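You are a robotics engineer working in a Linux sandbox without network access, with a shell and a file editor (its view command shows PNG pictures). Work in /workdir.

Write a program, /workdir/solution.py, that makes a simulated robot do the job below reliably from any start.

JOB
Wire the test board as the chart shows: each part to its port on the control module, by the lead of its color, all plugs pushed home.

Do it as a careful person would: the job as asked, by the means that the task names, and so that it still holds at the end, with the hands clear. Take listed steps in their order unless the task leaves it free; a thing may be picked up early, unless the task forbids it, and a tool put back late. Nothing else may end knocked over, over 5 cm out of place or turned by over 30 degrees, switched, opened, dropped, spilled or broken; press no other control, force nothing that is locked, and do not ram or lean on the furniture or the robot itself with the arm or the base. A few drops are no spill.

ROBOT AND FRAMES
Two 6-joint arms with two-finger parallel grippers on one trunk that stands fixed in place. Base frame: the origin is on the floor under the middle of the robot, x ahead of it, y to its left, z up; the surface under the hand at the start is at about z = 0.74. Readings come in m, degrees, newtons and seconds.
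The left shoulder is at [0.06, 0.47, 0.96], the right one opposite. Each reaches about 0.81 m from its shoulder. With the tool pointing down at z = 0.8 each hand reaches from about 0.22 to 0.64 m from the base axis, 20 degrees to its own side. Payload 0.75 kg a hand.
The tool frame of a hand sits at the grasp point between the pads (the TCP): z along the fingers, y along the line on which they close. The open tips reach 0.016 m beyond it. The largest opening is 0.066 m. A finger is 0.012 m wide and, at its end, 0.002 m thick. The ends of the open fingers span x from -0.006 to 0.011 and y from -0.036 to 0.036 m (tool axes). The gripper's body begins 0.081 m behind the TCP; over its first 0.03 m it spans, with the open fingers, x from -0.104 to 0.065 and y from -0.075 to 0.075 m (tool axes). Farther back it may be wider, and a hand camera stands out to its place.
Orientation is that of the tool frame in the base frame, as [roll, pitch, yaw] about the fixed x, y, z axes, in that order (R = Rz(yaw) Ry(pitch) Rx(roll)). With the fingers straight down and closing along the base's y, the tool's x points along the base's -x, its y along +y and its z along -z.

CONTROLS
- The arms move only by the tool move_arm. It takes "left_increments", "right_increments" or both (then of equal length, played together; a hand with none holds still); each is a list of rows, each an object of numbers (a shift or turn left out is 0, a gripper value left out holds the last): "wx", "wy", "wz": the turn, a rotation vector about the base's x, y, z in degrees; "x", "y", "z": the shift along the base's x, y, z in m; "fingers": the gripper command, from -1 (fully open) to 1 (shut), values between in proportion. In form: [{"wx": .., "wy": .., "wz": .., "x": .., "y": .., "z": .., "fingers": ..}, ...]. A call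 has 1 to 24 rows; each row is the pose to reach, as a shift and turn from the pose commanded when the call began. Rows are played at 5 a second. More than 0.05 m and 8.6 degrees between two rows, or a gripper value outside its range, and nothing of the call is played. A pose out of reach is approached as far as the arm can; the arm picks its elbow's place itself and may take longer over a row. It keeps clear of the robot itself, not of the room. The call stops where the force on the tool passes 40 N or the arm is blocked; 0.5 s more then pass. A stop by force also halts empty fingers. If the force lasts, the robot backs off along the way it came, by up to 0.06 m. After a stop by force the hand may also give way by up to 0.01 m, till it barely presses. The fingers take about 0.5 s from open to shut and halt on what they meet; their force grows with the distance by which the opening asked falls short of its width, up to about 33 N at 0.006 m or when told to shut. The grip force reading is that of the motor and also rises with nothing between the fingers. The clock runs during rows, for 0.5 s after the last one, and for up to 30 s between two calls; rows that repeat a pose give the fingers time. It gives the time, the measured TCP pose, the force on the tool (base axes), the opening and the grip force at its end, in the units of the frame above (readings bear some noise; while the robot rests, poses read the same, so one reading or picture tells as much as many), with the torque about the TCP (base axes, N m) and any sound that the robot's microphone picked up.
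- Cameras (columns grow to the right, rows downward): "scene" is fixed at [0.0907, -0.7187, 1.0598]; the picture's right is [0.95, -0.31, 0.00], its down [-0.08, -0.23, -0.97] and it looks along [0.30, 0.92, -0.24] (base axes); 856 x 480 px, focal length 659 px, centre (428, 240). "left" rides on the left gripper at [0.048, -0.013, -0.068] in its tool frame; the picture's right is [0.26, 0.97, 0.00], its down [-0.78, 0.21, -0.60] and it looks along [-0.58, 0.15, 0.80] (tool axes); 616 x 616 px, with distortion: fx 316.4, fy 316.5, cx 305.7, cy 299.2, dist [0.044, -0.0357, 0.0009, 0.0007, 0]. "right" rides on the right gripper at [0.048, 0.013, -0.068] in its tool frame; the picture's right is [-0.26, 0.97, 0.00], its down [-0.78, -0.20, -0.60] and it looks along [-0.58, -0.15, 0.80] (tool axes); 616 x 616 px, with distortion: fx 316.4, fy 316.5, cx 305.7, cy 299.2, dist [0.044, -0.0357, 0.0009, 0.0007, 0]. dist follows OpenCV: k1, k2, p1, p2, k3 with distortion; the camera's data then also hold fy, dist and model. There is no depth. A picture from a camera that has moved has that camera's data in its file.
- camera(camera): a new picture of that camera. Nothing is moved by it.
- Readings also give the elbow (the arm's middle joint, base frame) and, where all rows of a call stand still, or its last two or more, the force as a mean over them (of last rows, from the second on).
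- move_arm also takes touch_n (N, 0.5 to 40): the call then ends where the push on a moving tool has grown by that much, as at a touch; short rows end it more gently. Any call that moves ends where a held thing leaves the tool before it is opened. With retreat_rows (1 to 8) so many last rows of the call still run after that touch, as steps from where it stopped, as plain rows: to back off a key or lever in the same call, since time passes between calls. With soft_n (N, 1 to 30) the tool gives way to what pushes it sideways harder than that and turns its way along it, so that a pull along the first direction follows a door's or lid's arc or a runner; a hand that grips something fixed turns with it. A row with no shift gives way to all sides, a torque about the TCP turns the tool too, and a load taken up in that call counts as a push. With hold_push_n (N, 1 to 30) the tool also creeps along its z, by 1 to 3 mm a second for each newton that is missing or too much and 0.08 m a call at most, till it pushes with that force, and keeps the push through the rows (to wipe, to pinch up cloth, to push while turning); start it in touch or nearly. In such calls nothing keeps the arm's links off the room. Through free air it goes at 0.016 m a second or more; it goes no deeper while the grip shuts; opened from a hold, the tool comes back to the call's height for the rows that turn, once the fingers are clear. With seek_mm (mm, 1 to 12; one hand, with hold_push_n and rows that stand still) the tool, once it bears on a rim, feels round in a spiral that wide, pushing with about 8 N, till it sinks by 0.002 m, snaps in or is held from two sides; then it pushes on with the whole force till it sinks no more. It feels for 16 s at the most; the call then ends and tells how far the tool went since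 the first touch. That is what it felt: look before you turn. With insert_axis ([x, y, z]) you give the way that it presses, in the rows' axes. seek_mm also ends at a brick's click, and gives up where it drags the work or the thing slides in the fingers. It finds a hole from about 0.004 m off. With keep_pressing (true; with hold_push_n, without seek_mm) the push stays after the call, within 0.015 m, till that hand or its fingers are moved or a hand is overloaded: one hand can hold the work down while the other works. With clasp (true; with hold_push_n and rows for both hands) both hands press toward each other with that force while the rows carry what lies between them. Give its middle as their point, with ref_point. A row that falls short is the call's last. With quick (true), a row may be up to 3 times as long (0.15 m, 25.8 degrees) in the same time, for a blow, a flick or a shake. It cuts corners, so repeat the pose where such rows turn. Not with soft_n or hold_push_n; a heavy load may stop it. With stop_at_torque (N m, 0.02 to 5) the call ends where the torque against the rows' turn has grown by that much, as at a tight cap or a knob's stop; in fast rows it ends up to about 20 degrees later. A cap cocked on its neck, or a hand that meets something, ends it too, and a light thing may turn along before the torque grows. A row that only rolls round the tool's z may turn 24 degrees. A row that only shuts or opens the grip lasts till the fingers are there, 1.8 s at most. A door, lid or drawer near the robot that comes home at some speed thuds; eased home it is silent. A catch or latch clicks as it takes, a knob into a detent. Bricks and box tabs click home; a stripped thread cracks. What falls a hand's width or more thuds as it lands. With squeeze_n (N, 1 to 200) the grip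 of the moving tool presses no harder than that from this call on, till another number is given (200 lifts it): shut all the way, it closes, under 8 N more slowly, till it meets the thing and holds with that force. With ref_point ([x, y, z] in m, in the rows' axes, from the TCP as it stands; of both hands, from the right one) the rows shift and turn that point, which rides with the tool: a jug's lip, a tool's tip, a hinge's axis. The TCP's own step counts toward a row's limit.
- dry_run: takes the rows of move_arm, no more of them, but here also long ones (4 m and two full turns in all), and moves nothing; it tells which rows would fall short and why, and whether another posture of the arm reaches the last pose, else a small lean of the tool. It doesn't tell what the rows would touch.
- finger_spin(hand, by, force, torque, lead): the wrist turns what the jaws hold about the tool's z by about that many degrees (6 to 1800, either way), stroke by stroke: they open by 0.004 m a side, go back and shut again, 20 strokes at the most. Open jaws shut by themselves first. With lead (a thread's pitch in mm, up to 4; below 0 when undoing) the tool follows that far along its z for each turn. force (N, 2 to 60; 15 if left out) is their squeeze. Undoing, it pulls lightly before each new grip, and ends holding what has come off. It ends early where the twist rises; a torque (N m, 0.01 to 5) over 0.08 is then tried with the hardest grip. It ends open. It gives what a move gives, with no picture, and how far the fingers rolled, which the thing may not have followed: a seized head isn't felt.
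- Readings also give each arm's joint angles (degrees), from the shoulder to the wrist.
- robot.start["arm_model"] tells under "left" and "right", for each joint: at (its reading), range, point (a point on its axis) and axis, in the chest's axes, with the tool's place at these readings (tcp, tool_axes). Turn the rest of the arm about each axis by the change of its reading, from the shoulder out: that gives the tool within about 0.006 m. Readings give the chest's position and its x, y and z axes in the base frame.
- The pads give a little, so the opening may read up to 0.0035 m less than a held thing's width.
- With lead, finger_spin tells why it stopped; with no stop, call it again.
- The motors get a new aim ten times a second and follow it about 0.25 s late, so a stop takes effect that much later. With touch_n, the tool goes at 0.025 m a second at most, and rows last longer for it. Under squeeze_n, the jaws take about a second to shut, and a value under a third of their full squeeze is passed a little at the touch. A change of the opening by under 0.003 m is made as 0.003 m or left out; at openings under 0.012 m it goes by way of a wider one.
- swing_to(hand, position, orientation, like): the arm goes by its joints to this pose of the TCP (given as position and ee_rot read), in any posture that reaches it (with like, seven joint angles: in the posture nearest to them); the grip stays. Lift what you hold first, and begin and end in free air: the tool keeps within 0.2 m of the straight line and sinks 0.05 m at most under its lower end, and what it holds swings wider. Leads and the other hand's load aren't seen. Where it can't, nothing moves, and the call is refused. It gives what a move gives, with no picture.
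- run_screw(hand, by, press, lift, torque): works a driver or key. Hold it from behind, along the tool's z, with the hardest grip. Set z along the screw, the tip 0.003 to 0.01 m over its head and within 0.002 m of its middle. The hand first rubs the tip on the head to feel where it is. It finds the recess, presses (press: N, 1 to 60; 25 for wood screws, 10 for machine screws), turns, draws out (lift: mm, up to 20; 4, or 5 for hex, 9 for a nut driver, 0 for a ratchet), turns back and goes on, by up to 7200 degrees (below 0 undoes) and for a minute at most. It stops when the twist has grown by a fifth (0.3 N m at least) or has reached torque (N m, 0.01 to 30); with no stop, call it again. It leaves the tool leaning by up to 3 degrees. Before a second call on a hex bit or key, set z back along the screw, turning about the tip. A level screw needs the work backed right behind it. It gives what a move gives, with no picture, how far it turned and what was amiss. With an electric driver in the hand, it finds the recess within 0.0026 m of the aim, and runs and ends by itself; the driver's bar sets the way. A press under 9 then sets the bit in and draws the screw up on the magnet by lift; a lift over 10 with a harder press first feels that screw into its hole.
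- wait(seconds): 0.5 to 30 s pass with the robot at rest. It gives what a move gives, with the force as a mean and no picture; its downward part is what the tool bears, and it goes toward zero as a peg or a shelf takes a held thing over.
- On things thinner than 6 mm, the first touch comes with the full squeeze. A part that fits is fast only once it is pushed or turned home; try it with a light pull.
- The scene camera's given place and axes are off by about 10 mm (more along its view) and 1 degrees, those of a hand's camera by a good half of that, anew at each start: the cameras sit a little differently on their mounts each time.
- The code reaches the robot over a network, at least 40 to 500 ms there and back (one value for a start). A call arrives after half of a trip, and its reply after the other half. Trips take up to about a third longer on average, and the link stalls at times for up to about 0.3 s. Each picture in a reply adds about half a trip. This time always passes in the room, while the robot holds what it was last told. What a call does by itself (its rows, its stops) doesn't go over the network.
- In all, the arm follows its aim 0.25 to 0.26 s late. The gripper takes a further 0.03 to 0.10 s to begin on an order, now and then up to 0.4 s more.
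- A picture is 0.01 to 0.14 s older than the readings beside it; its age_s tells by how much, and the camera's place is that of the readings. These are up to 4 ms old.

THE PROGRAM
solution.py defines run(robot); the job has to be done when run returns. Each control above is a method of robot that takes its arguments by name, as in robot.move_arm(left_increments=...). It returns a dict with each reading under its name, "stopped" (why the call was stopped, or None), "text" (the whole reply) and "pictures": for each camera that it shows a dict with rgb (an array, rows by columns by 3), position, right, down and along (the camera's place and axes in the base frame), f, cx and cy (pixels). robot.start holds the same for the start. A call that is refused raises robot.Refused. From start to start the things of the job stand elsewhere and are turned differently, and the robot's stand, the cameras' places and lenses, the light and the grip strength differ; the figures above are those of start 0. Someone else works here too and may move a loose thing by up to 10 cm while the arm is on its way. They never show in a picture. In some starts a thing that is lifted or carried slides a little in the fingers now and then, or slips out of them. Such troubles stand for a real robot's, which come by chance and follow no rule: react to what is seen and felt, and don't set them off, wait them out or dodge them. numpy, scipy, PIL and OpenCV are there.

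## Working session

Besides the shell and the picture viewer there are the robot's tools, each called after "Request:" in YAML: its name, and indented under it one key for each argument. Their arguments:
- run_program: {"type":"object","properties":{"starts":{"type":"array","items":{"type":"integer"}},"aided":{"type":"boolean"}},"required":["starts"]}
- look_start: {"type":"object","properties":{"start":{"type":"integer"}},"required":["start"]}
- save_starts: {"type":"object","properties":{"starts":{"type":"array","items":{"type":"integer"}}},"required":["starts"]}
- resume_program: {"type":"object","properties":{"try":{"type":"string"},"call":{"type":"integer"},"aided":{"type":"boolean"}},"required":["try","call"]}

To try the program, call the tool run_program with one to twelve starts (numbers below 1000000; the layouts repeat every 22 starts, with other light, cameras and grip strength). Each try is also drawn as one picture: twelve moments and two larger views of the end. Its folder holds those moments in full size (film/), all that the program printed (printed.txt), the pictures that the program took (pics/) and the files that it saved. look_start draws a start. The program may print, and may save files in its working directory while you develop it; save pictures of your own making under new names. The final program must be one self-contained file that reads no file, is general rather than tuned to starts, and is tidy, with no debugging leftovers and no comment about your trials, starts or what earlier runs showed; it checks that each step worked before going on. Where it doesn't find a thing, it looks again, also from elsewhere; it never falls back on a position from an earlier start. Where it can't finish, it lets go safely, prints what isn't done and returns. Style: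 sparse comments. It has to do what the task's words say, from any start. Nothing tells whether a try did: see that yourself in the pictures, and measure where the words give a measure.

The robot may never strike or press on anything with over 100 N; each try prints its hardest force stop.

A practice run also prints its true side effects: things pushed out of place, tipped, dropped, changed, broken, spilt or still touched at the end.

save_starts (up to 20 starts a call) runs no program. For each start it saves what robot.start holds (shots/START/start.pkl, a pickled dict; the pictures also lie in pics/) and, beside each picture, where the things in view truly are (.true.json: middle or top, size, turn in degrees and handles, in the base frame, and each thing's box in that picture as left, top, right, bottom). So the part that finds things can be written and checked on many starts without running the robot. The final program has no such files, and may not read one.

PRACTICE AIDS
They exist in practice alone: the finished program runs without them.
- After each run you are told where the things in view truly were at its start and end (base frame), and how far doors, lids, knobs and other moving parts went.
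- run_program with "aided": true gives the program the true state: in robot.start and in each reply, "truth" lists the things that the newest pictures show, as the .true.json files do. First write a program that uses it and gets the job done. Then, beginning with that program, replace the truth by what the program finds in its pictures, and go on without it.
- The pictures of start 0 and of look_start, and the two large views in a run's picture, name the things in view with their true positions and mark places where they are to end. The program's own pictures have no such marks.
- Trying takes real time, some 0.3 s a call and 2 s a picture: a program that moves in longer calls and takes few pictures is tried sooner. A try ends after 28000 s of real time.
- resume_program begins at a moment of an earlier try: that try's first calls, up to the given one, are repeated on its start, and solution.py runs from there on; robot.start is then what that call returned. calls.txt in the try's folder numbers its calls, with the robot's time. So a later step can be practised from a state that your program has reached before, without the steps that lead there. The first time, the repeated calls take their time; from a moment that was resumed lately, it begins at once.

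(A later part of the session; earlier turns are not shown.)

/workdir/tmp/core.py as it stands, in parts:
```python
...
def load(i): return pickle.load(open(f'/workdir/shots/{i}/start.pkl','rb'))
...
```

```bash
cd /workdir; cat src/c_models.py src/d_plugs.py
```

```text
# ---------------------------------------------------------------- the fingers

def finger_edges(opening):
    g, rows = opening / MM / 2, []
    for s in (1, -1):
        rows += edge([-0.3, s * (g + 0.15), 16], [-10.75, s * (g + 2.9), -14], [0, -s, 0], 3)
        rows += edge([-0.3, s * (g + 0.15), 16], [9.5, s * (g + 0.15), 16], [0, -s, 1], 1.4, 0.8)
        rows += edge([9.5, s * (g + 1.8), 16], [14.7, s * (g + 12.1), -9], [1, 0, 1], 3)
    return np.array(rows)


def finger_bodies(opening):
    g = opening / MM / 2
    return [np.array([[-0.3, s * g, 16], [9.5, s * g, 16], [9.5, s * (g + 2), 16], [-22, s * (g + 5.5), -46],
                      [22, s * (g + 4), -42], [-22, s * (g + 30), -46], [21.5, s * (g + 26), -42]]) * MM
            for s in (1, -1)]


def find_mount(view, nominal, opening):
    """Where the tool truly is in the camera's frame, from the outline of the fingers."""
    image = 60 * np.log(view.rgb.mean(2) + 15)[None]
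    edges = finger_edges(opening)
    n = project_edges(view, edges, nominal)[1]
    across, along = np.arange(-11, 11.1) * MM, np.arange(-24, 24.1, 2) * MM
    shifts = np.array(list(itertools.product(across, across, along)))
    u = view.pixels(apply(nominal, edges[:, :3])[None] + shifts[:, None])
    score = edge_score(slopes(view, image, 2), edges, u, n, 6)
    start = pose(p=shifts[score.argmax()]) @ nominal
    return Fit(view, image, lambda T: edges, nominal, [0.4 * DEG] * 3 + [6 * MM] * 3, (6, 3, 2), 3,
               start, inv(nominal)[:3, 3])


# ---------------------------------------------------------------- the board
# Its frame: origin in the mouth of port 3, x into the sockets, y to the left. Sizes in mm.

SOCKETS = {"heater": 225, "inlet valve": 145, "port 1": 80, "port 2": 40, "port 3": 0, "port 4": -40,
           "port 5": -80, "door switch": -145, "wash motor": -210, "sensor": -275}
SOCKET_HEIGHT = 38 * MM
PLATE_TOP, PLATE_FRONT, PLATE_ENDS = -26.4, -32.5, (-308, 258)
POST, MODULE = 15.1, 104.3
BOARD_BODIES = np.array([[[0, -MODULE, PLATE_TOP], [70, MODULE, 31]]]
                        + [[[0, y - POST, PLATE_TOP], [27, y + POST, 14]]
                           for y in SOCKETS.values() if abs(y) > MODULE]) * MM
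FRAMES, LABELS, OUTLINES, PLATE = 10, 11, 12, 13


def board_edges():
    rows = []

    def rectangle(y, w, h, way, trim, step, group):
        for s in (1, -1):
            rows.extend(edge([0, y - w, s * h], [0, y + w, s * h], [0, 0, s * way], trim, step, group=group))
            rows.extend(edge([0, y + s * w, -h], [0, y + s * w, h], [0, s * way, 0], trim, step, group=group))

    for i, y in enumerate(SOCKETS.values()):
        rectangle(y, 6.7, 3.6, 1, 1.2, 1.2, i)
        if abs(y) < MODULE:
            rectangle(y, 13.78, 11.08, -1, 3, 2, FRAMES)
            continue
        rows += edge([0, y - POST, PLATE_TOP], [0, y + POST, PLATE_TOP], [0, 0, 1], 3, 3, 0, 0.5, OUTLINES)
        for s, x in ((1, -25.9), (-1, -2.7)):
            rows += edge([0.5, y + s * POST, PLATE_TOP], [0.5, y + s * POST, 14], [0, -s, 0], 3, 3, 0, 0.5, OUTLINES)
            rows += edge([-2.7, y + s * 28, PLATE_TOP], [-25.9, y + s * 28, PLATE_TOP], [0, -s, 0], 2, 3, group=LABELS)
            rows += edge([x, y - 28, PLATE_TOP], [x, y + 28, PLATE_TOP], [s, 0, 0], 3, 4, group=LABELS)
    rows += edge([0, -MODULE, PLATE_TOP], [0, MODULE, PLATE_TOP], [0, 0, -1], 4, 4, 0, 0.5, OUTLINES)
    rows += edge([PLATE_FRONT, PLATE_ENDS[0], -37.5], [PLATE_FRONT, PLATE_ENDS[1], -37.5], [0, 0, 1], 8, 4, 0, 0.3, PLATE)
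    return np.array(rows)


BOARD_EDGES = board_edges()


def behind(eye, X, boxes, slack=0.8 * MM):
    """Which points are hidden from the eye by one of the boxes."""
    hidden = np.zeros(len(X), bool)
    d = eye - X + 1e-12
    for low, high in boxes:
        a, b = (low + slack - X) / d, (high - slack - X) / d
        enter, leave = np.minimum(a, b).max(1), np.maximum(a, b).min(1)
        hidden |= (leave > np.maximum(enter, 0)) & (enter < 1)
    return hidden


def board_model(taken=()):
    boxes = list(BOARD_BODIES)
    boxes += [np.array([[-34, SOCKETS[s] - 11, -10], [1, SOCKETS[s] + 11, 10]]) * MM for s in taken]

    def model(T):
        eye, E = inv(T)[:3, 3], BOARD_EDGES
        to_eye = eye - E[:, :3]
        distance = np.linalg.norm(to_eye, axis=1)
        upright = (E[:, 11] == OUTLINES) & (np.abs(E[:, 5]) > 0.5)
        keep = ~(upright & ((to_eye * E[:, 6:9]).sum(1) < 0.003))
        keep &= distance < max(0.22, 1.6 * distance.min())
        return E[keep & ~behind(eye, E[:, :3], boxes)]
    return model


def board_image(view):
    return 60 * np.log(view.rgb[..., 1:].mean(2) + 60)[None]


def find_slots(view):
    """Pixels of dark, solid spots of a slot's size with white all round."""
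    grey = cv2.GaussianBlur(view.rgb.max(2), (0, 0), 0.8)
    ground = cv2.morphologyEx(grey, cv2.MORPH_CLOSE, disc(14))
    count, labels, stats, centres = cv2.connectedComponentsWithStats(
        ((grey < 0.5 * ground) & (view.blocked == 0)).astype(np.uint8))
    corners = np.array([[0, -6.4, -3], [0, 6.4, -3], [0, 6.4, 3], [0, -6.4, 3]]) * MM
    spots = []
    for i in range(1, count):
        x, y, w, h, area = stats[i]
        if area < 15 or min(x, y) < 5:
            continue
        place = view.on_level([centres[i]], TABLE + SOCKET_HEIGHT)[0]
        expected = cv2.contourArea(np.float32(view.pixels(apply(inv(view.T), place + corners))))
        if norm(place - view.T[:3, 3]) > 0.45 or not 0.35 * expected < area < 2.2 * expected:
            continue
        window = np.s_[y - 5:y + h + 5, x - 5:x + w + 5]
        spot = (labels[window] == i).astype(np.uint8)
        ring = view.rgb[window][cv2.dilate(spot, disc(4)) > cv2.dilate(spot, disc(2))]
        solid = area > 0.95 * cv2.contourArea(cv2.convexHull(cv2.findNonZero(spot)))
        if solid and np.percentile(ring[:, 2], 15) > 0.4 * nearest(ground, centres[i]):
            spots.append(centres[i])
    return np.array(spots).reshape(-1, 2)


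def match_slots(view, spots, T, pairs, pivot, spread):
    """Extend two pairs of slot and spot along the row. Gives the pairs and the pose that they imply."""
    X = np.array([[0, y * MM, 0] for y in SOCKETS.values()]) - pivot
    frame = T @ pose(p=pivot)
    u = view.pixels(apply(frame, X))
    J = np.stack([view.pixels(apply(frame @ twist(1e-6 * e), X)) - u for e in np.eye(6)], -1) / 1e-6
    for tolerance in (9, 9, 7, 5, 4):
        k, i = np.array(pairs).T
        A = J[k].reshape(-1, 6)
        v = np.linalg.solve(A.T @ A + np.diag(spread ** -2.0), A.T @ (spots[i] - u[k]).ravel())
        miss = np.linalg.norm((u + J @ v)[:, None] - spots, axis=2)
        pairs = tuple((k, miss[k].argmin()) for k in np.flatnonzero(miss.min(1) < tolerance)) or pairs
    return pairs, frame @ twist(v) @ pose(p=-pivot)


def search_board(view, tcp):
    """The board's fit in a picture, without knowing where it stands; None if it isn't seen."""
    spots = find_slots(view)
    if len(spots) < 4:
        return None
    level = TABLE + SOCKET_HEIGHT
    places = view.on_level(spots, level) @ [1, 1j, 0]
    slots = 1j * np.array(list(SOCKETS.values())) * MM
    spread = np.array([4 * DEG, 4 * DEG, 10 * DEG, 0.05, 0.05, 0.012])
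    guesses = {}
    for (i, j), k in itertools.product(itertools.permutations(range(len(spots)), 2), range(len(slots) - 1)):
        scale = (places[i] - places[j]) / (slots[k] - slots[k + 1])
        if 0.7 < abs(scale) < 1.4 and abs(np.angle(scale)) < 35 * DEG:
            origin = places[i] - scale / abs(scale) * slots[k]
            prior = inv(view.T) @ flat(origin.real, origin.imag, level, np.angle(scale))
            pivot = apply(inv(prior), tcp)
            pairs, start = match_slots(view, spots, prior, ((k, i), (k + 1, j)), pivot, spread)
            guesses[pairs] = prior, start, pivot
    image, fits = board_image(view), []
    for pairs in sorted(guesses, key=len, reverse=True)[:5]:
        prior, start, pivot = guesses[pairs]
        if len(pairs) >= 4 and any(abs(slots[k]) > MODULE * MM for k, _ in pairs):
            fits.append(Fit(view, image, board_model(), prior, spread, (6, 4, 3, 2, 2), 1.0, start, pivot))
    return max((f for f in fits if f.share > 0.6 and f.count > 200), key=lambda f: f.count * f.share, default=None)

# ---------------------------------------------------------------- plugs
# A plug's frame: origin in the middle of its front face, x along its nose, z up. Sizes in mm.

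BODY = np.array([[-28.0, -9, -8], [0, 9, 8]])
NOSE = np.array([[0.0, -6.3, -3.15], [10, 6.3, 3.15]])
BOOT_END, BOOT_RADII, ROUNDING = -36.0, (4.1, 3.0), 1.2
MIDDLE = np.array([-14, 0, 0]) * MM
COLOURED, DARK, WHITE = 0, 1, 2
CONTRASTS = {"red": (0.54, -1, 0.46), "green": (-0.65, 1, -0.3), "blue": (-0.5, 0, 0.8),
             "yellow": (0, 0.68, -0.8), "white": (-0.4, 0, 0.9)}


def outline(eye, box, rounding, layer):
    """The edges of a rounded box that are its outline from the eye."""
    box = box + [[rounding], [-rounding]]
    facing = np.array([eye < box[0], eye > box[1]])
    rows = []
    for axis, s, t in itertools.product(range(3), (0, 1), (0, 1)):
        j, k = (axis + 1) % 3, (axis + 2) % 3
        if facing[s, j] != facing[t, k]:
            ends = box.copy()
            ends[:, j], ends[:, k] = box[s, j], box[t, k]
            rows += edge(*ends, box.mean(0) - ends.mean(0), 0.8, 1.2, rounding, 1, layer, layer)
    return rows


def plug_edges(T):
    eye = inv(T)[:3, 3] / MM
    rows = outline(eye, BODY, ROUNDING, COLOURED) + outline(eye, NOSE, 0.8, WHITE)
    toward = np.arctan2(eye[2], eye[1])
    spokes = [np.array([0, np.cos(toward + a), np.sin(toward + a)]) for a in np.arange(-90, 91, 22.5) * DEG]
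    for s in (spokes[0], spokes[-1]):
        rows += edge([BODY[0, 0], 0, 0] + BOOT_RADII[0] * s, [BOOT_END, 0, 0] + BOOT_RADII[1] * s, -s,
                     0.8, 1.0, 0, 1, DARK, DARK)
    if eye[0] < BODY[0, 0]:
        rows += [np.r_[([BODY[0, 0], 0, 0] + BOOT_RADII[0] * s) * MM, np.cross(s, [1, 0, 0]), -s, 0, 1, DARK, DARK]
                 for s in spokes[1:-1]]
    E = np.array(rows)
    hidden = behind(eye * MM, E[:, :3], [BODY * MM]) & (E[:, 12] != COLOURED)
    tail = np.array([[BOOT_END - 12, -4.5, -4.5], [BODY[0, 0], 4.5, 4.5]])
    hidden |= behind(eye * MM, E[:, :3], [tail * MM, NOSE * MM]) & (E[:, 12] == COLOURED)
    return E[~hidden]


def colourfulness(rgb, colour):
    """About 1 on plastic of that colour; 0 or less on wood, black and the other colours."""
    r, g, b = np.moveaxis(np.log(np.maximum(rgb, 0) + 12), -1, 0)
    red, blue = r - g, b - g
    if colour == "red":
        return (red + 0.7 * blue) / 0.9
    if colour == "green":
        return (-red - 0.35 * blue - 0.6 * np.maximum(blue, 0) - 0.5 * np.maximum(-blue - 0.7, 0)) / 0.7
    if colour == "blue":
        return (blue - 0.5 * red) / 0.75
    if colour == "yellow":
        return (-blue - 0.25 - 1.2 * np.maximum(np.abs(red - 0.18) - 0.1, 0)) / 0.9
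    return 0.8 * (b - 4.8) + 2 * (0.3 - np.hypot(red, blue))


def plug_images(view, colour):
    return np.array([view.rgb @ np.float32(CONTRASTS[colour]), -0.5 * view.rgb.max(2), 0.5 * view.rgb.min(2)])


def corners(box):
    return np.array(list(itertools.product(*np.array(box).T)))


def plug_fit(view, images, prior, spread, radii, start=None):
    return Fit(view, images, plug_edges, prior, spread, radii, 1.2, start, MIDDLE)


def is_plug(fit):
    """Whether the body's outline was found, and a boot or a nose with it."""
    found, seen = np.array([fit.share_of(layer) for layer in (COLOURED, DARK, WHITE)]).T
    return bool(seen[0] > 45 and found[0] > 0.6 * seen[0] and found[1:].sum() > max(6, 0.45 * seen[1:].sum()))


def plug_at(view, images, slope, place, table, headings, radius):
    """Fit of a plug that lies on the table near a place, with one of these headings."""
    best, to_camera = [], inv(view.T)
    scale = view.focal[0] / apply(to_camera, place)[2]
    steps = np.linspace(-radius, radius, 2 * min(10, int(radius * scale / 1.5) + 1) + 1) * scale
    shifts = np.array(list(itertools.product(steps, steps)))
    level = table + BODY[1, 2] * MM
    middle = view.pixels(apply(to_camera, [place[0], place[1], level]))
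    for yaw in headings:
        T = to_camera @ flat(place[0], place[1], level, yaw) @ pose(p=-MIDDLE)
        edges = plug_edges(T)
        u, n, _ = project_edges(view, edges, T)
        score = edge_score(slope, edges, u + shifts[:, None], n, 4)
        best.append((score.max(), yaw, shifts[score.argmax()]))
    _, yaw, offset = max(best, key=lambda b: b[0])
    prior = to_camera @ flat(*view.on_level([middle + offset], level)[0], yaw) @ pose(p=-MIDDLE)
    reach = float(np.clip(2 * MM * scale, 2.5, 8))
    return plug_fit(view, images, prior, [2 * DEG, 2 * DEG, 10 * DEG, 5 * MM, 5 * MM, 2.5 * MM],
                    (reach, 0.7 * reach, max(2, 0.5 * reach), 2))


class Map:
    """The bench from above, a pixel to the millimetre."""

    LOW, SIZE = np.array([0.10, -0.45]), (560, 1120)

    @classmethod
    def of(cls, view, image, z):
        X = np.dstack([*(np.indices(cls.SIZE) * MM + cls.LOW[:, None, None]), np.full(cls.SIZE, z)])
        X = apply(inv(view.T), X[::4, ::4])
        u = np.where(X[..., 2:] > 0.02, view.pixels(X), -999).astype(np.float32)
        u = cv2.warpAffine(u, np.float32([[4, 0, 0], [0, 4, 0]]), cls.SIZE[::-1], borderMode=cv2.BORDER_REPLICATE)
        return cv2.remap(image, u, None, cv2.INTER_LINEAR)

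    @classmethod
    def place(cls, cell):
        return cls.LOW + np.asarray(cell) * MM

    @classmethod
    def cell(cls, place):
        return np.clip(np.round((np.asarray(place)[..., :2] - cls.LOW) / MM).astype(int), 0, np.array(cls.SIZE) - 1)


def find_plugs(view, colour, table, excluded):
    """Fits of the plugs of that colour that lie on the table, outside the excluded pixels."""
    mask = (cv2.GaussianBlur(colourfulness(view.rgb, colour), (0, 0), 0.8) > 0.42) & (view.blocked == 0) & ~excluded
    plan = Map.of(view, mask.astype(np.uint8) * 255, table + 0.011) > 127
    cores = cv2.erode(plan.astype(np.uint8), disc(5))
    count, _, stats, centres = cv2.connectedComponentsWithStats(cores)
    blobs = [i for i in range(1, count) if 12 < stats[i, cv2.CC_STAT_AREA] < 1500]
    if not blobs:
        return []
    images = plug_images(view, colour)
    slope = slopes(view, images)
    fits = [plug_at(view, images, slope, np.r_[Map.place(centres[i][::-1]), table + 0.011], table,
                    np.arange(0, 360, 12) * DEG, 0.009) for i in blobs[:12]]
    return [fit for fit in fits if is_plug(fit)]
```

```bash
cd /workdir; cat src/e_arm.py src/f_room.py tmp/hooks.py tmp/x_ins.py tmp/core.py tmp/build.sh
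```

```text
# ---------------------------------------------------------------- one arm

DEAD_BAND = np.array([0.1, 0.82, 0.42, 0.2, 0.2, 0.2]) * DEG
DROOP = np.array([0, 2.3, 1.5, 3, 3, 0]) * DEG
FULL_OPENING = 0.066
ROW_KEYS = ("wx", "wy", "wz", "x", "y", "z")


def steps_between(A, B, shift_step, turn_step):
    g = gap(B, A)
    n = int(max(norm(g[3:]) / shift_step, norm(g[:3]) / turn_step)) + 1
    return [moved(A, g * (i + 1) / n) for i in range(n)]


class Arm:
    """Moves are given as true poses; `offsets` tells how far the joints are from their readings."""

    def __init__(self, robot, side):
        self.robot, self.side = robot, side
        self.offsets, self.slack = np.zeros(6), np.zeros(6)
        self.take(robot.start)
        view = View(robot.start["pictures"][side])
        self.nominal = inv(view.T) @ forward(side, self.read)
        self.mount, self.gains = self.nominal, np.ones(3)

    def take(self, reply):
        R = Rotation.from_euler("xyz", reply[self.side + "_ee_rot"], degrees=True).as_matrix()
        self.read = inverse(self.side, pose(R, reply[self.side + "_position"]))
        self.opening = reply[self.side + "_opening"]
        self.reply = reply

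    @property
    def joints(self):
        return self.read + self.offsets

    @property
    def tool(self):
        return forward(self.side, self.joints)

    def aim(self, read, slack):
        return forward(self.side, read + DEAD_BAND * slack + DROOP * jacobian(self.side, read)[5])

    def play(self, rows, opening=None, **options):
        rows = [dict(zip(ROW_KEYS, map(float, np.r_[row[:3] / DEG, row[3:]]))) for row in rows]
        if opening is not None:
            rows[0]["fingers"] = float(np.clip(1 - 2 * opening / FULL_OPENING, -1, 1))
        self.take(self.robot.move_arm(**{self.side + "_increments": rows}, **options))
        return self.reply["stopped"]

    def follow(self, path, opening=None, rest=1, **options):
        """Go through these joint angles, each joint led by its dead band. Tells why it stopped, if it did."""
        start = self.aim(self.read, self.slack)
        aims, slacks, before = [start], [self.slack], self.joints
        for q in path:
            slack = np.where(np.abs(q - before) > 0.03 * DEG, np.sign(q - before), slacks[-1])
            more = steps_between(aims[-1], self.aim(q - self.offsets, slack), 0.048, 8.3 * DEG)
            aims, slacks, before = aims + more, slacks + [slack] * len(more), q
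        aims, slacks = aims + aims[-1:] * rest, slacks + slacks[-1:] * rest
        for first in range(0, len(aims) - 1, 24):
            rows = [gap(T, aims[first]) for T in aims[first + 1:first + 25]]
            self.slack = slacks[first + len(rows)]
            stopped = self.play(rows, opening, **options)
            if stopped:
                return stopped
        return None

    def line(self, A, B, step=0.03):
        return [inverse(self.side, T) for T in steps_between(A, B, step, 6 * DEG)]

    def sweep(self, a, b, step=0.04):
        """Evenly spaced joint angles from a to b."""
        fine = [a + (b - a) * s for s in np.linspace(0, 1, 13)]
        gaps = [gap(forward(self.side, q), forward(self.side, p)) for p, q in zip(fine, fine[1:])]
        n = int(12 * max(max(norm(g[3:]) / step, norm(g[:3]) / (7.5 * DEG)) for g in gaps)) + 1
        return [a + (b - a) * (i + 1) / n for i in range(n)]

    def slide(self, target, step=0.03, **options):
        return self.follow(self.line(self.tool, target, step), **options)

    def travel(self, target, height, opening=None):
        """Rise to a height, cross over by the joints and come down on the target."""
        start, end = (shift(z=max(0, height - T[2, 3])) @ T for T in (self.tool, target))
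        path = self.line(self.tool, start, 0.035) if start[2, 3] > self.tool[2, 3] + MM else []
        for q in self.sweep(inverse(self.side, start), inverse(self.side, end)):
            T = forward(self.side, q)
            path.append(inverse(self.side, shift(z=height - T[2, 3]) @ T) if T[2, 3] < height - MM else q)
        if end[2, 3] > target[2, 3] + MM:
            path += self.line(end, target)
        return self.follow(path, opening)

    def grip(self, opening):
        return self.play([np.zeros(6)] * 4, opening)

    def look(self):
        view = View(self.robot.camera(camera=self.side)["pictures"][self.side], self.gains)
        self.read = inverse(self.side, view.T @ self.nominal)
        view.T = self.tool @ inv(self.mount)
        for body in finger_bodies(self.opening):
            view.blocked |= view.hull(apply(self.mount, body), 4)
        return view

# ---------------------------------------------------------------- where the board and the arms truly are

class Survey:
    """Kalman filter over the joint offsets of both arms and the board's place and heading."""

    def __init__(self, arms):
        self.arms = arms
        self.state = np.r_[np.zeros(12), 0.5, 0.1, TABLE + SOCKET_HEIGHT, 0]
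        joints = np.array([0.8, 1, 1.2, 3.5, 2.5, 3.5]) * DEG
        self.cov = np.diag(np.r_[joints, joints, 0.3, 0.3, 0.005, 10 * DEG] ** 2)

    @property
    def board(self):
        return flat(*self.state[12:])

    @property
    def table(self):
        return self.state[14] - SOCKET_HEIGHT

    def socket(self, name):
        return self.board @ shift(y=SOCKETS[name] * MM)

    def add(self, arm, view, fit):
        """Learn from a fit of the board, unless it contradicts what is known."""
        mine = np.arange(6) + 6 * self.arms.index(arm)
        cov = self.cov.copy()
        cov[mine, mine] += (0.08 * DEG) ** 2
        noise = (np.linalg.inv(fit.info + np.diag([10.0] * 3 + [100.0] * 3))
                 + np.diag([0.35 * DEG] * 3 + [1.2 * MM] * 3) ** 2)

        def miss(x):
            seen = arm.mount @ inv(forward(arm.side, arm.read + x[mine])) @ flat(*x[12:])
            return untwist(inv(fit.T @ fit.to_pivot) @ seen @ fit.to_pivot)

        x = self.state
        for _ in range(3):
            e = miss(x)
            H = np.array([miss(x + 1e-6 * d) - e for d in np.eye(len(x))]).T / 1e-6
            surprise = e + H @ (self.state - x)
            S = H @ cov @ H.T + noise
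            gain = cov @ H.T @ np.linalg.inv(S)
            x = self.state - gain @ surprise
        if surprise @ np.linalg.solve(S, surprise) > 60:
            return False
        self.state, self.cov = x, cov - gain @ H @ cov
        for i, each in enumerate(self.arms):
            each.offsets = x[6 * i:6 * i + 6]
        view.T = arm.tool @ inv(arm.mount)
        return True

    def fit_board(self, arm, view, taken=(), radius=12):
        """The board's fit near where it is expected; None if too little of it is seen."""
        prior, image, model = inv(view.T) @ self.board, board_image(view), board_model(taken)
        start = slide_edges(view, slopes(view, image), model(prior), prior, radius, 3)
        loose = radius / 12
        fit = Fit(view, image, model, prior, loose * np.array([0.8 * DEG] * 3 + [3 * MM] * 3), (6, 4, 3, 2), 1.0,
                  start, apply(inv(prior), arm.mount[:3, 3]))
        return fit if fit.share > 0.55 and fit.count > 50 else None


def white_gains(view, fit):
    """Colour gains that make the board's labels a neutral 200."""
    X = np.array([[x, y + s, PLATE_TOP] for y in SOCKETS.values() if abs(y) > MODULE
                  for x in range(-24, -5, 2) for s in range(-25, 26, 2)]) * MM
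    u = view.pixels(apply(fit.T, X))
    colours = nearest(view.rgb, u[view.sees(u) & ~behind(inv(fit.T)[:3, 3], X, BOARD_BODIES)])
    if len(colours) < 60:
        return None
    grey = colours.mean(1)
    return 200 / np.median(colours[grey >= np.percentile(grey, 55)], 0)

# ---- development hooks
import pickle as _pk, time as _tm
np.set_printoptions(suppress=True,precision=2,linewidth=200)
LOG=[]; U=np.array([57.3,57.3,57.3,1e3,1e3,1e3])
class Spy:
    def __init__(s,robot): s.r=robot; s.start=robot.start; s.Refused=robot.Refused; s.n=0; s.np=0; s.truth=None
    def __getattr__(s,name):
        def call(**kw):
            r=getattr(s.r,name)(**kw); s.n+=1
            e={k:v for k,v in r.items() if k!='pictures'}
            if name=='camera':
                p=dict(r['pictures'][kw['camera']]); p['png']=cv2.imencode('.png',p.pop('rgb'))[1]; e['pic']=p; s.truth=r.get('truth')
                print(f'   [call {s.n} pic {s.np} {kw["camera"]}]'); s.np+=1
            elif r['stopped'] or 'reach' in r['text']: print(f'   [call {s.n}]',r['stopped'],r['text'][:300].replace('\n',' '))
            LOG.append((name,kw,e)); return r
        return call
def dump(): _pk.dump(LOG,open('log.pkl','wb'))

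def stance(x,y,z,yaw,tilt): return flat(x,y,z,yaw*DEG)@tilted(tilt*DEG)
PAD=np.array([3.7,0,11.5])*MM
def grasp(tilt): return shift(-15.5*MM,0,0.5*MM)@tilted(tilt*DEG)@pose(p=-PAD)
def run(robot):
    try: work(Spy(robot))
    finally: dump()
def work(robot):
    arms=[Arm(robot,'left'),Arm(robot,'right')]; S=Survey(arms); L,R=arms; taken=[]
    for a in arms: a.mount=find_mount(View(robot.start['pictures'][a.side]),a.nominal,a.opening).T
    park={'left':stance(.33,.45,1.0,0,0),'right':stance(.33,-.42,1.0,0,0)}
    def see(a,radius=12):
        v=a.look(); f=S.fit_board(a,v,taken,radius); ok=f is not None and S.add(a,v,f)
        return v,(f if ok else None)
    R.travel(park['right'],.9)
    for a,vs in ((L,[(.42,.14,.90,0,45),(.40,.05,.87,45,10),(.38,.28,.88,-40,20)]),(R,[(.42,-.02,.90,0,45),(.38,-.1,.87,-40,15),(.36,-.05,.87,60,30)])):
        a.travel(stance(*vs[0]),.87); v=a.look(); f=search_board(v,a.mount[:3,3]); S.add(a,v,f); a.gains=white_gains(v,f)
        for p in vs[1:]: a.travel(stance(*p),.86); see(a,24)
        a.travel(park[a.side],.87)
    print('board',S.state[12:])
    def excl(v): return v.hull(apply(inv(v.T)@S.board,corners([[PLATE_FRONT,PLATE_ENDS[0],-38],[250,PLATE_ENDS[1],PLATE_TOP]])*MM))>0
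    def job(a,colour,end,sock,tilt,push,seek,off=(0,0)):
        print('=====',a.side,colour,end,sock,tilt,push,seek,off)
        a.travel(stance(.35,.25 if end>0 and a is L else .1 if a is L else -.08,1.0,0,-15),.87,.066); v,_=see(a)
        ps=[v.T@f.T for f in find_plugs(v,colour,S.table,excl(v))]
        ps=[P for P in ps if all(norm(P[:2,3]-S.socket(s)[:2,3])>.07 for s in taken)]
        print('plugs',[untwist(P)*U for P in ps])
        if not ps: return
        P=max(ps,key=lambda P:P[1,3]*end); G=grasp(tilt); P=flat(*P[:3,3],heading(P))
        a.travel(shift(z=.045)@P@G,.85,.032)
        for h in (.018,0):
            v=a.look(); im=plug_images(v,colour); f=plug_at(v,im,slopes(v,im),apply(P,MIDDLE),S.table,heading(P)+np.arange(-12,13,6)*DEG,.008)
            P2=v.T@f.T; print('hover',round(f.share,2),is_plug(f),gap(P2,P)*U); P=flat(*P2[:3,3],heading(P2))
            a.slide(shift(z=h)@P@G,.008); print('  miss',gap(a.tool,shift(z=h)@P@G)*U)
        a.grip(0); print('grip',a.opening,a.reply[a.side+'_finger_force'])
        held=a.mount@inv(G)
        def inhand(v,held,spread):
            b=v.blocked; v.blocked=np.zeros_like(b); im=plug_images(v,colour)
            f=plug_fit(v,im,held,spread,(8,6,4,3,2,2),slide_edges(v,slopes(v,im),plug_edges(held),held,14,4)); v.blocked=b
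            print('inhand',round(f.share,2),[f.share_of(k) for k in range(3)],untwist(G@inv(a.mount)@f.T)*U); return f.T
        loose=[1.5*DEG,4*DEG,1.5*DEG,3*MM,1.5*MM,3*MM]
        a.slide(shift(z=.06)@a.tool); held=inhand(a.look(),held,loose)
        def goal(d,sockT=None): return (S.socket(sock) if sockT is None else sockT)@shift(-d,off[0]*MM,off[1]*MM)@inv(held)@a.mount
        a.travel(goal(.034),.85)
        for d in (.022,.013,None):
            v=a.look(); held=inhand(v,held,loose)
            v.blocked|=v.hull(apply(held,np.r_[corners(BODY),corners(NOSE),corners([[-50,-4,-4],[-28,4,4]])]*MM),3)
            f=S.fit_board(a,v,taken)
            if f: S.add(a,v,f); sockT=v.T@f.T@shift(y=SOCKETS[sock]*MM)
            else: sockT=S.socket(sock)
            print('board',f and (f.count,round(f.share,2),f.share_of(list(SOCKETS).index(sock))),'plug in socket frame',untwist(inv(sockT)@v.T@held)*U)
            if d: a.slide(goal(d,sockT),.004); print('  miss',gap(a.tool,goal(d,sockT))*U)
        ax=[float(x) for x in sockT[:3,0]]
        a.play([np.zeros(6)]*3,hold_push_n=push,seek_mm=seek,insert_axis=ax); print(a.reply['text'])
        print('by joints',untwist(inv(sockT)@a.tool@inv(a.mount)@held)*U)
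        v=a.look(); held=inhand(v,held,loose); print('seen',untwist(inv(sockT)@v.T@held)*U)
        a.grip(.027); a.look(); a.slack[:]=0
        a.slide(shift(z=.05)@a.tool); taken.append(sock); see(a)
        a.travel(S.socket(sock)@shift(-.01,0,.09)@tilted(0),.85,.066); see(a)
        print([t for t in robot.truth or [] if t['name']==colour+' plug'], S.socket(sock)[:3,3]*1e3)
    job(L,'green',1,'port 2',22,30,4)
    L.travel(park['left'],.87)
    job(R,'green',-1,'wash motor',22,30,4)
    R.travel(park['right'],.87)
    job(L,'red',1,'heater',12,30,4,(2,0))
    job(L,'blue',1,'inlet valve',15,20,4,(0,2))
    L.travel(park['left'],.87); robot.camera(camera='scene')
import glob as _g
for _f in sorted(_g.glob('/workdir/src/[a-y]_*.py')): exec(compile(open(_f).read(),_f,'exec'))
import pickle,json,time
np.set_printoptions(suppress=True,precision=2,linewidth=200)
def load(i): return pickle.load(open(f'/workdir/shots/{i}/start.pkl','rb'))
def save(n,im): cv2.imwrite(n,np.clip(im,0,255).astype(np.uint8)[...,::-1] if im.ndim==3 else im)
def rd(s,c): return pose(Rotation.from_euler('xyz',s[c+'_ee_rot'],degrees=True).as_matrix(),s[c+'_position'])
def draw(im,view,f):
    u=project_edges(view,f.edges,f.T)[0]
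    for q,g in zip(u,f.good): cv2.circle(im,tuple(np.round(q).astype(int)),1,(0,255,0) if g else (255,0,255),-1)
def u8(view,k=1.3): return np.clip(view.rgb*k,0,255).astype(np.uint8)
def grid(ims,n):
    ims=list(ims)+[np.zeros_like(ims[0])]*(-len(ims)%n)
    return np.vstack([np.hstack(ims[i:i+n]) for i in range(0,len(ims),n)])
class Replay:
    def __init__(s,st): s.start=load(st); s.pic=None
    def camera(s,camera): return {'pictures':{camera:s.pic}}
def views008(st,idx=None):
    L=pickle.load(open(f'/workdir/runs/008_start{st}/log.pkl','rb')); R=Replay(st); x,M,G=pickle.load(open('/workdir/tmp/keep.pkl','rb'))[st]
    arms=[Arm(R,'left'),Arm(R,'right')]; S=Survey(arms); S.state=x.copy(); S.cov*=.01; S.cov[12:,12:]*=1e-4
    for k,a in enumerate(arms): a.mount=M[k]; a.offsets=x[6*k:6*k+6]
    for i in (idx or range(25)):
        c,p,m,truth,slack=L[i]; a=arms[c=='right']; a.take(m); R.pic=p; a.gains=G[c]; v=a.look(); f=S.fit_board(a,v)
        if f: S.add(a,v,f)
        yield i,a,v,S,truth
#!/bin/bash
# usage: build.sh extra.py
cd /workdir; cat src/[a-y]_*.py "$@" > solution.py; python3 -m py_compile solution.py
```

```bash
cd /workdir; cat runs/009_start0/printed.txt | cut -c1-400 | sed -n 1,140p; ls runs/009_start0 runs/009_start0/pics | head -80
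```

```text
   [call 3 pic 0 left]
   [call 5 pic 1 left]
   [call 7 pic 2 left]
   [call 10 pic 3 right]
   [call 12 pic 4 right]
   [call 14 pic 5 right]
board [0.49 0.12 0.77 0.  ]
===== left green 1 port 2 22 30 4 (0, 0)
   [call 17 pic 6 left]
plugs [array([ -1.5 ,  -1.63,  95.34, 372.34, 329.62, 742.49])]
   [call 19 pic 7 left]
hover 0.97 True [0.64 0.1  0.91 0.74 0.02 1.35]
  miss [ 0.07 -0.05 -0.3   2.51  2.15  0.62]
   [call 21 pic 8 left]
hover 0.86 True [0.28 0.38 0.03 0.06 0.01 0.33]
  miss [-0.16 -0.21  0.04  2.05  0.12  0.74]
grip 0.0167 33.0
   [call 25 pic 9 left]
inhand 0.67 [(46, 80), (21, 21), (8, 11)] [-0.29 -0.67 -0.14  1.37  0.29  1.06]
   [call 27 pic 10 left]
inhand 0.8 [(59, 80), (21, 21), (10, 11)] [-0.44 -0.43  0.28  0.98  0.28  1.36]
board (129, 0.84, (15, 24)) plug in socket frame [ -0.31   0.26   0.23 -33.9    0.8   -1.96]
  miss [-0.05  0.25  0.2   1.77 -1.54  1.33]
   [call 29 pic 11 left]
inhand 0.77 [(55, 80), (21, 21), (9, 10)] [-0.52 -0.38  0.21  0.89  0.22  1.42]
board (150, 0.82, (14, 14)) plug in socket frame [ -0.19   0.78   0.14 -20.45  -1.34   1.83]
  miss [ 0.12 -0.29  0.16 -0.46  0.32 -0.34]
   [call 31 pic 12 left]
inhand 0.79 [(57, 80), (21, 21), (10, 10)] [-0.48 -0.4   0.24  0.97  0.26  1.37]
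board (147, 0.8, (10, 10)) plug in socket frame [  0.1   -0.29   0.13 -13.51   0.35   0.13]
   [call 32] stopped in row 3 (left hand): the force on the tool passed its limit at 40 N (the readings are from after the stop); the commanded pose is now the measured one t: 68.7 left_position: [0.4783, 0.1533, 0.7922] left_ee_rot: [178.8, 21.5, 173.3] left_ft_force: [-0.9, -1.0, 5.1] left_mean force: [-15.45, 8.17, 6.34] left_ft_torque: [0.1, 0.13, 0.15] left_opening: 0.0169 left_finger_force: 
t: 68.7
left_position: [0.4783, 0.1533, 0.7922]
left_ee_rot: [178.8, 21.5, 173.3]
left_ft_force: [-0.9, -1.0, 5.1]
left_mean force: [-15.45, 8.17, 6.34]
left_ft_torque: [0.1, 0.13, 0.15]
left_opening: 0.0169
left_finger_force: 33.2
left_joint angles: [42.1, 37.3, 0.0, 90.7, -22.4, 37.0, 51.8]
left_elbow: [0.2301, 0.316, 1.1631]
right_position: [0.3283, -0.4346, 1.0024]
right_ee_rot: [-176.8, -0.5, -176.7]
right_ft_force: [0.2, 0.4, 1.1]
right_mean force: [1.41, 0.41, -0.27]
right_ft_torque: [0.02, 0.13, -0.03]
right_opening: 0.0661
right_finger_force: 0.0
right_joint angles: [9.8, -14.9, 0.0, 117.1, -3.2, 78.7, 7.1]
right_elbow: [0.0411, -0.473, 1.2651]
left joints allow a turn about the tool's z of: [220.0, -120.0]
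the left tool went since the first touch: [0.0101, 0.0012, 0.0001]
chest position: [-0.0001, -0.0, 0.9601]
chest axes: [[1.0, -0.0001, 0.0002], [0.0001, 1.0, 0.0], [-0.0002, 0.0, 1.0]]
heard: snap
stops so far: 1, the hardest at 40 N
stopped in row 3 (left hand): the force on the tool passed its limit at 40 N (the readings are from after the stop); the commanded pose is now the measured one
by joints [ 0.98  3.03 -0.77  1.32  0.11 -1.64]
   [call 33 pic 13 left]
inhand 0.67 [(54, 80), (21, 21), (0, 11)] [-1.27 -3.77  0.43  0.55  0.29  2.6 ]
seen [ 0.16 -0.39 -0.67  0.55 -0.17 -0.3 ]
   [call 35 pic 14 left]
   [call 37 pic 15 left]
   [call 39 pic 16 left]
[{'name': 'green plug', 'centre': [0.491, 0.16, 0.78], 'size': [0.018, 0.016, 0.038], 'yaw': -91.0, 'tilt': 92, 'foot_top_z': [0.771, 0.788]}, {'name': 'green plug', 'centre': [0.419, -0.095, 0.749], 'size': [0.018, 0.016, 0.038], 'yaw': -169.0, 'tilt': 90, 'foot_top_z': [0.74, 0.758]}] [487.34 162.9  773.61]
===== right green -1 wash motor 22 30 4 (0, 0)
   [call 42 pic 17 right]
plugs [array([  0.05,  -0.5 , -84.74, 410.83, -99.73, 742.89])]
   [call 44 pic 18 right]
hover 0.52 False [ 0.16 -0.34 -3.12  2.26 -4.21 -4.44]
  miss [-0.07  0.17  0.35 -0.55 -1.86  1.  ]
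   [call 46 pic 19 right]
hover 0.5 False [-0.37  1.49  1.22  0.7   3.49  1.83]
  miss [ 0.24  0.25  0.29  1.92 -0.33  3.41]
grip 0.0149 33.4
   [call 50 pic 20 right]
inhand 0.58 [(54, 80), (10, 21), (1, 12)] [-0.69 -6.08  1.57  4.81 -0.3   0.07]
   [call 52 pic 21 right]
inhand 0.51 [(47, 81), (7, 21), (5, 13)] [-1.22 -8.09  0.66  4.93 -0.38  0.31]
board (112, 0.89, (27, 30)) plug in socket frame [ -0.35  -1.31  -0.69 -32.26  -0.85  -3.84]
  miss [-0.05 -0.01  0.03 -1.83 -0.44 -0.29]
   [call 54 pic 22 right]
inhand 0.56 [(52, 81), (7, 21), (5, 13)] [-1.02 -8.17 -0.12  4.98 -0.74  0.34]
board (133, 0.84, (23, 30)) plug in socket frame [ -0.52  -0.26  -1.28 -24.01  -1.05  -0.45]
  miss [-0.01  0.12 -0.25 -1.7  -1.37 -0.1 ]
   [call 56 pic 23 right]
inhand 0.63 [(60, 81), (7, 21), (5, 13)] [-0.57 -8.63 -1.3   5.67 -1.4  -0.13]
board (154, 0.9, (13, 13)) plug in socket frame [  0.55   0.01  -1.28 -14.6   -2.61  -0.6 ]
t: 125.3
left_position: [0.3346, 0.4516, 1.005]
left_ee_rot: [179.1, 3.8, 175.3]
left_ft_force: [0.4, -0.8, -0.8]
left_mean force: [1.17, -0.11, -0.22]
left_ft_torque: [0.02, -0.02, 0.03]
left_opening: 0.0659
left_finger_force: 0.0
left_joint angles: [4.5, -17.2, 0.0, 118.7, -1.0, 74.7, 0.0]
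left_elbow: [0.028, 0.4721, 1.2639]
right_position: [0.4808, -0.0881, 0.7898]
right_ee_rot: [-176.8, 11.2, -172.3]
right_ft_force: [-14.4, 2.3, 1.9]
right_mean force: [-15.23, -6.01, 0.6]
right_ft_torque: [-0.28, 0.33, -0.19]
right_opening: 0.0148
right_finger_force: 33.1
right_joint angles: [45.5, 50.3, 0.0, 63.3, -10.8, 60.0, 43.0]
right_elbow: [0.2479, -0.278, 1.106]
right joints allow a turn about the tool's z of: [130.0, -210.0]
the right tool went since the first touch: [0.0019, -0.0008, 0.0005]
chest position: [-0.0005, -0.0001, 0.9601]
chest axes: [[1.0, 0.0, 0.0006], [0.0, 1.0, 0.0001], [-0.0006, -0.0001, 1.0]]
stops so far: 1, the hardest at 40 N
by joints [-0.64  3.51  1.87 -0.02  4.49 -5.11]
   [call 58 pic 24 right]
inhand 0.61 [(58, 81), (8, 21), (4, 13)] [-1.05 -9.42 -1.44  3.15 -1.35  0.39]
seen [-1.12  2.79  1.75 -2.71  4.14 -4.01]
   [call 60 pic 25 right]
   [call 62 pic 26 right]
   [call 63] stopped in row 4 (right hand): the force on the tool passed its limit at 40 N (the readings are from after the stop); the commanded pose is now the measured one t: 131.8 left_position: [0.3346, 0.4517, 1.0051] left_ee_rot: [179.1, 3.8, 175.3] left_ft_force: [1.6, 1.1, 0.0] left_ft_torque: [-0.02, -0.01, 0.03] left_opening: 0.0659 left_finger_force: 0.0 left_joint angles: [4.5, -17.2, 
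   [call 64 pic 27 right]
[{'name': 'green plug', 'centre': [0.491, 0.16, 0.78], 'size': [0.018, 0.016, 0.038], 'yaw': -89.0, 'tilt': 91, 'foot_top_z': [0.771, 0.788]}, {'name': 'green plug', 'centre': [0.424, -0.144, 0.748], 'size': [0.018, 0.016, 0.038], 'yaw': -161.0, 'tilt': 90, 'foot_top_z': [0.74, 0.756]}] [492.69 -84.11 773.  ]
===== left red 1 heater 12 30 4 (2, 0)
   [call 67 pic 28 left]
plugs [array([  0.85,  -0.13,  88.38, 317.54, 408.91, 742.6 ])]
   [call 69 pic 29 left]
hover 0.95 True [ 0.73  0.62  0.07  0.97 -1.04  1.14]
  miss [ 0.16  0.26 -0.14  2.68  0.22  2.69]
   [call 71 pic 30 left]
hover 0.88 True [ 0.55  0.17 -0.24  0.41  0.04  0.45]
  miss [ 0.31 -0.28  0.23 -0.4   1.91 -1.72]
grip 0.0169 32.8
   [call 75 pic 31 left]
inhand 0.74 [(55, 80), (16, 21), (13, 13)] [ 0.44  0.44  0.38 -0.89  0.3   2.01]
   [call 77 pic 32 left]
inhand 0.71 [(56, 80), (21, 21), (5, 14)] [ 0.51 -0.68  0.55 -0.92  0.38  2.12]
board None plug in socket frame [  0.53  -1.57   0.43 -37.15   5.59  -2.33]
  miss [-0.37 -0.02 -0.04  2.81 -2.26  1.83]
   [call 79 pic 33 left]
inhand 0.77 [(59, 80), (21, 21), (9, 14)] [ 0.61 -1.02  0.66 -0.84  0.47  2.12]
board (92, 0.78, (17, 19)) plug in socket frame [  0.05   0.14   0.03 -18.5    0.22   0.82]
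runs/009_start0:
calls.txt
film
film.png
log.pkl
pics
printed.txt
solution.py

runs/009_start0/pics:
000_left.json
000_left.png
000_right.json
000_right.png
000_scene.json
000_scene.png
004_left.json
004_left.png
006_left.json
006_left.png
009_left.json
009_left.png
013_right.json
013_right.png
015_right.json
015_right.png
018_right.json
018_right.png
022_left.json
022_left.png
025_left.json
025_left.png
027_left.json
027_left.png
032_left.json
032_left.png
035_left.json
035_left.png
037_left.json
037_left.png
039_left.json
039_left.png
043_left.json
043_left.png
045_left.json
045_left.png
047_left.json
047_left.png
050_left.json
050_left.png
054_right.json
054_right.png
056_right.json
056_right.png
059_right.json
059_right.png
064_right.json
064_right.png
067_right.json
067_right.png
069_right.json
069_right.png
071_right.json
071_right.png
074_right.json
074_right.png
076_right.json
076_right.png
078_right.json
078_right.png
080_right.json
080_right.png
084_left.json
084_left.png
087_left.json
087_left.png
089_left.json
089_left.png
094_left.json
094_left.png
```

```bash
cd /workdir; cat > tmp/logv.py <<'E'
import sys,pickle,cv2,numpy as np
# usage: logv.py run n cols scale idx...
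run=sys.argv[1]; cols=int(sys.argv[2]); sc=float(sys.argv[3]); idx=[int(a) for a in sys.argv[4:]]
import glob
L=pickle.load(open(glob.glob(f'/workdir/runs/{run}*/log.pkl')[0],'rb'))
P=[e['pic'] for n,k,e in L if n=='camera']
ims=[]
for i in idx:
    im=cv2.imdecode(P[i]['png'],1)[...,::-1].copy()
    if im.shape[:2]!=(616,616): im=cv2.resize(im,(616,345)); im=np.vstack([im,np.zeros((271,616,3),np.uint8)])
    im=cv2.resize(im,None,fx=sc,fy=sc,interpolation=cv2.INTER_AREA); cv2.putText(im,str(i),(5,20),0,.7,(0,0,255),2); ims.append(im)
ims+= [np.zeros_like(ims[0])]*(-len(ims)%cols)
cv2.imwrite('/workdir/tmp/v.png',np.vstack([np.hstack(ims[i:i+cols]) for i in range(0,len(ims),cols)]))
E
python3 tmp/logv.py 009_start0 3 0.85 17 18 19 20 23 24 25 26 27
```

```text
(no output)
```

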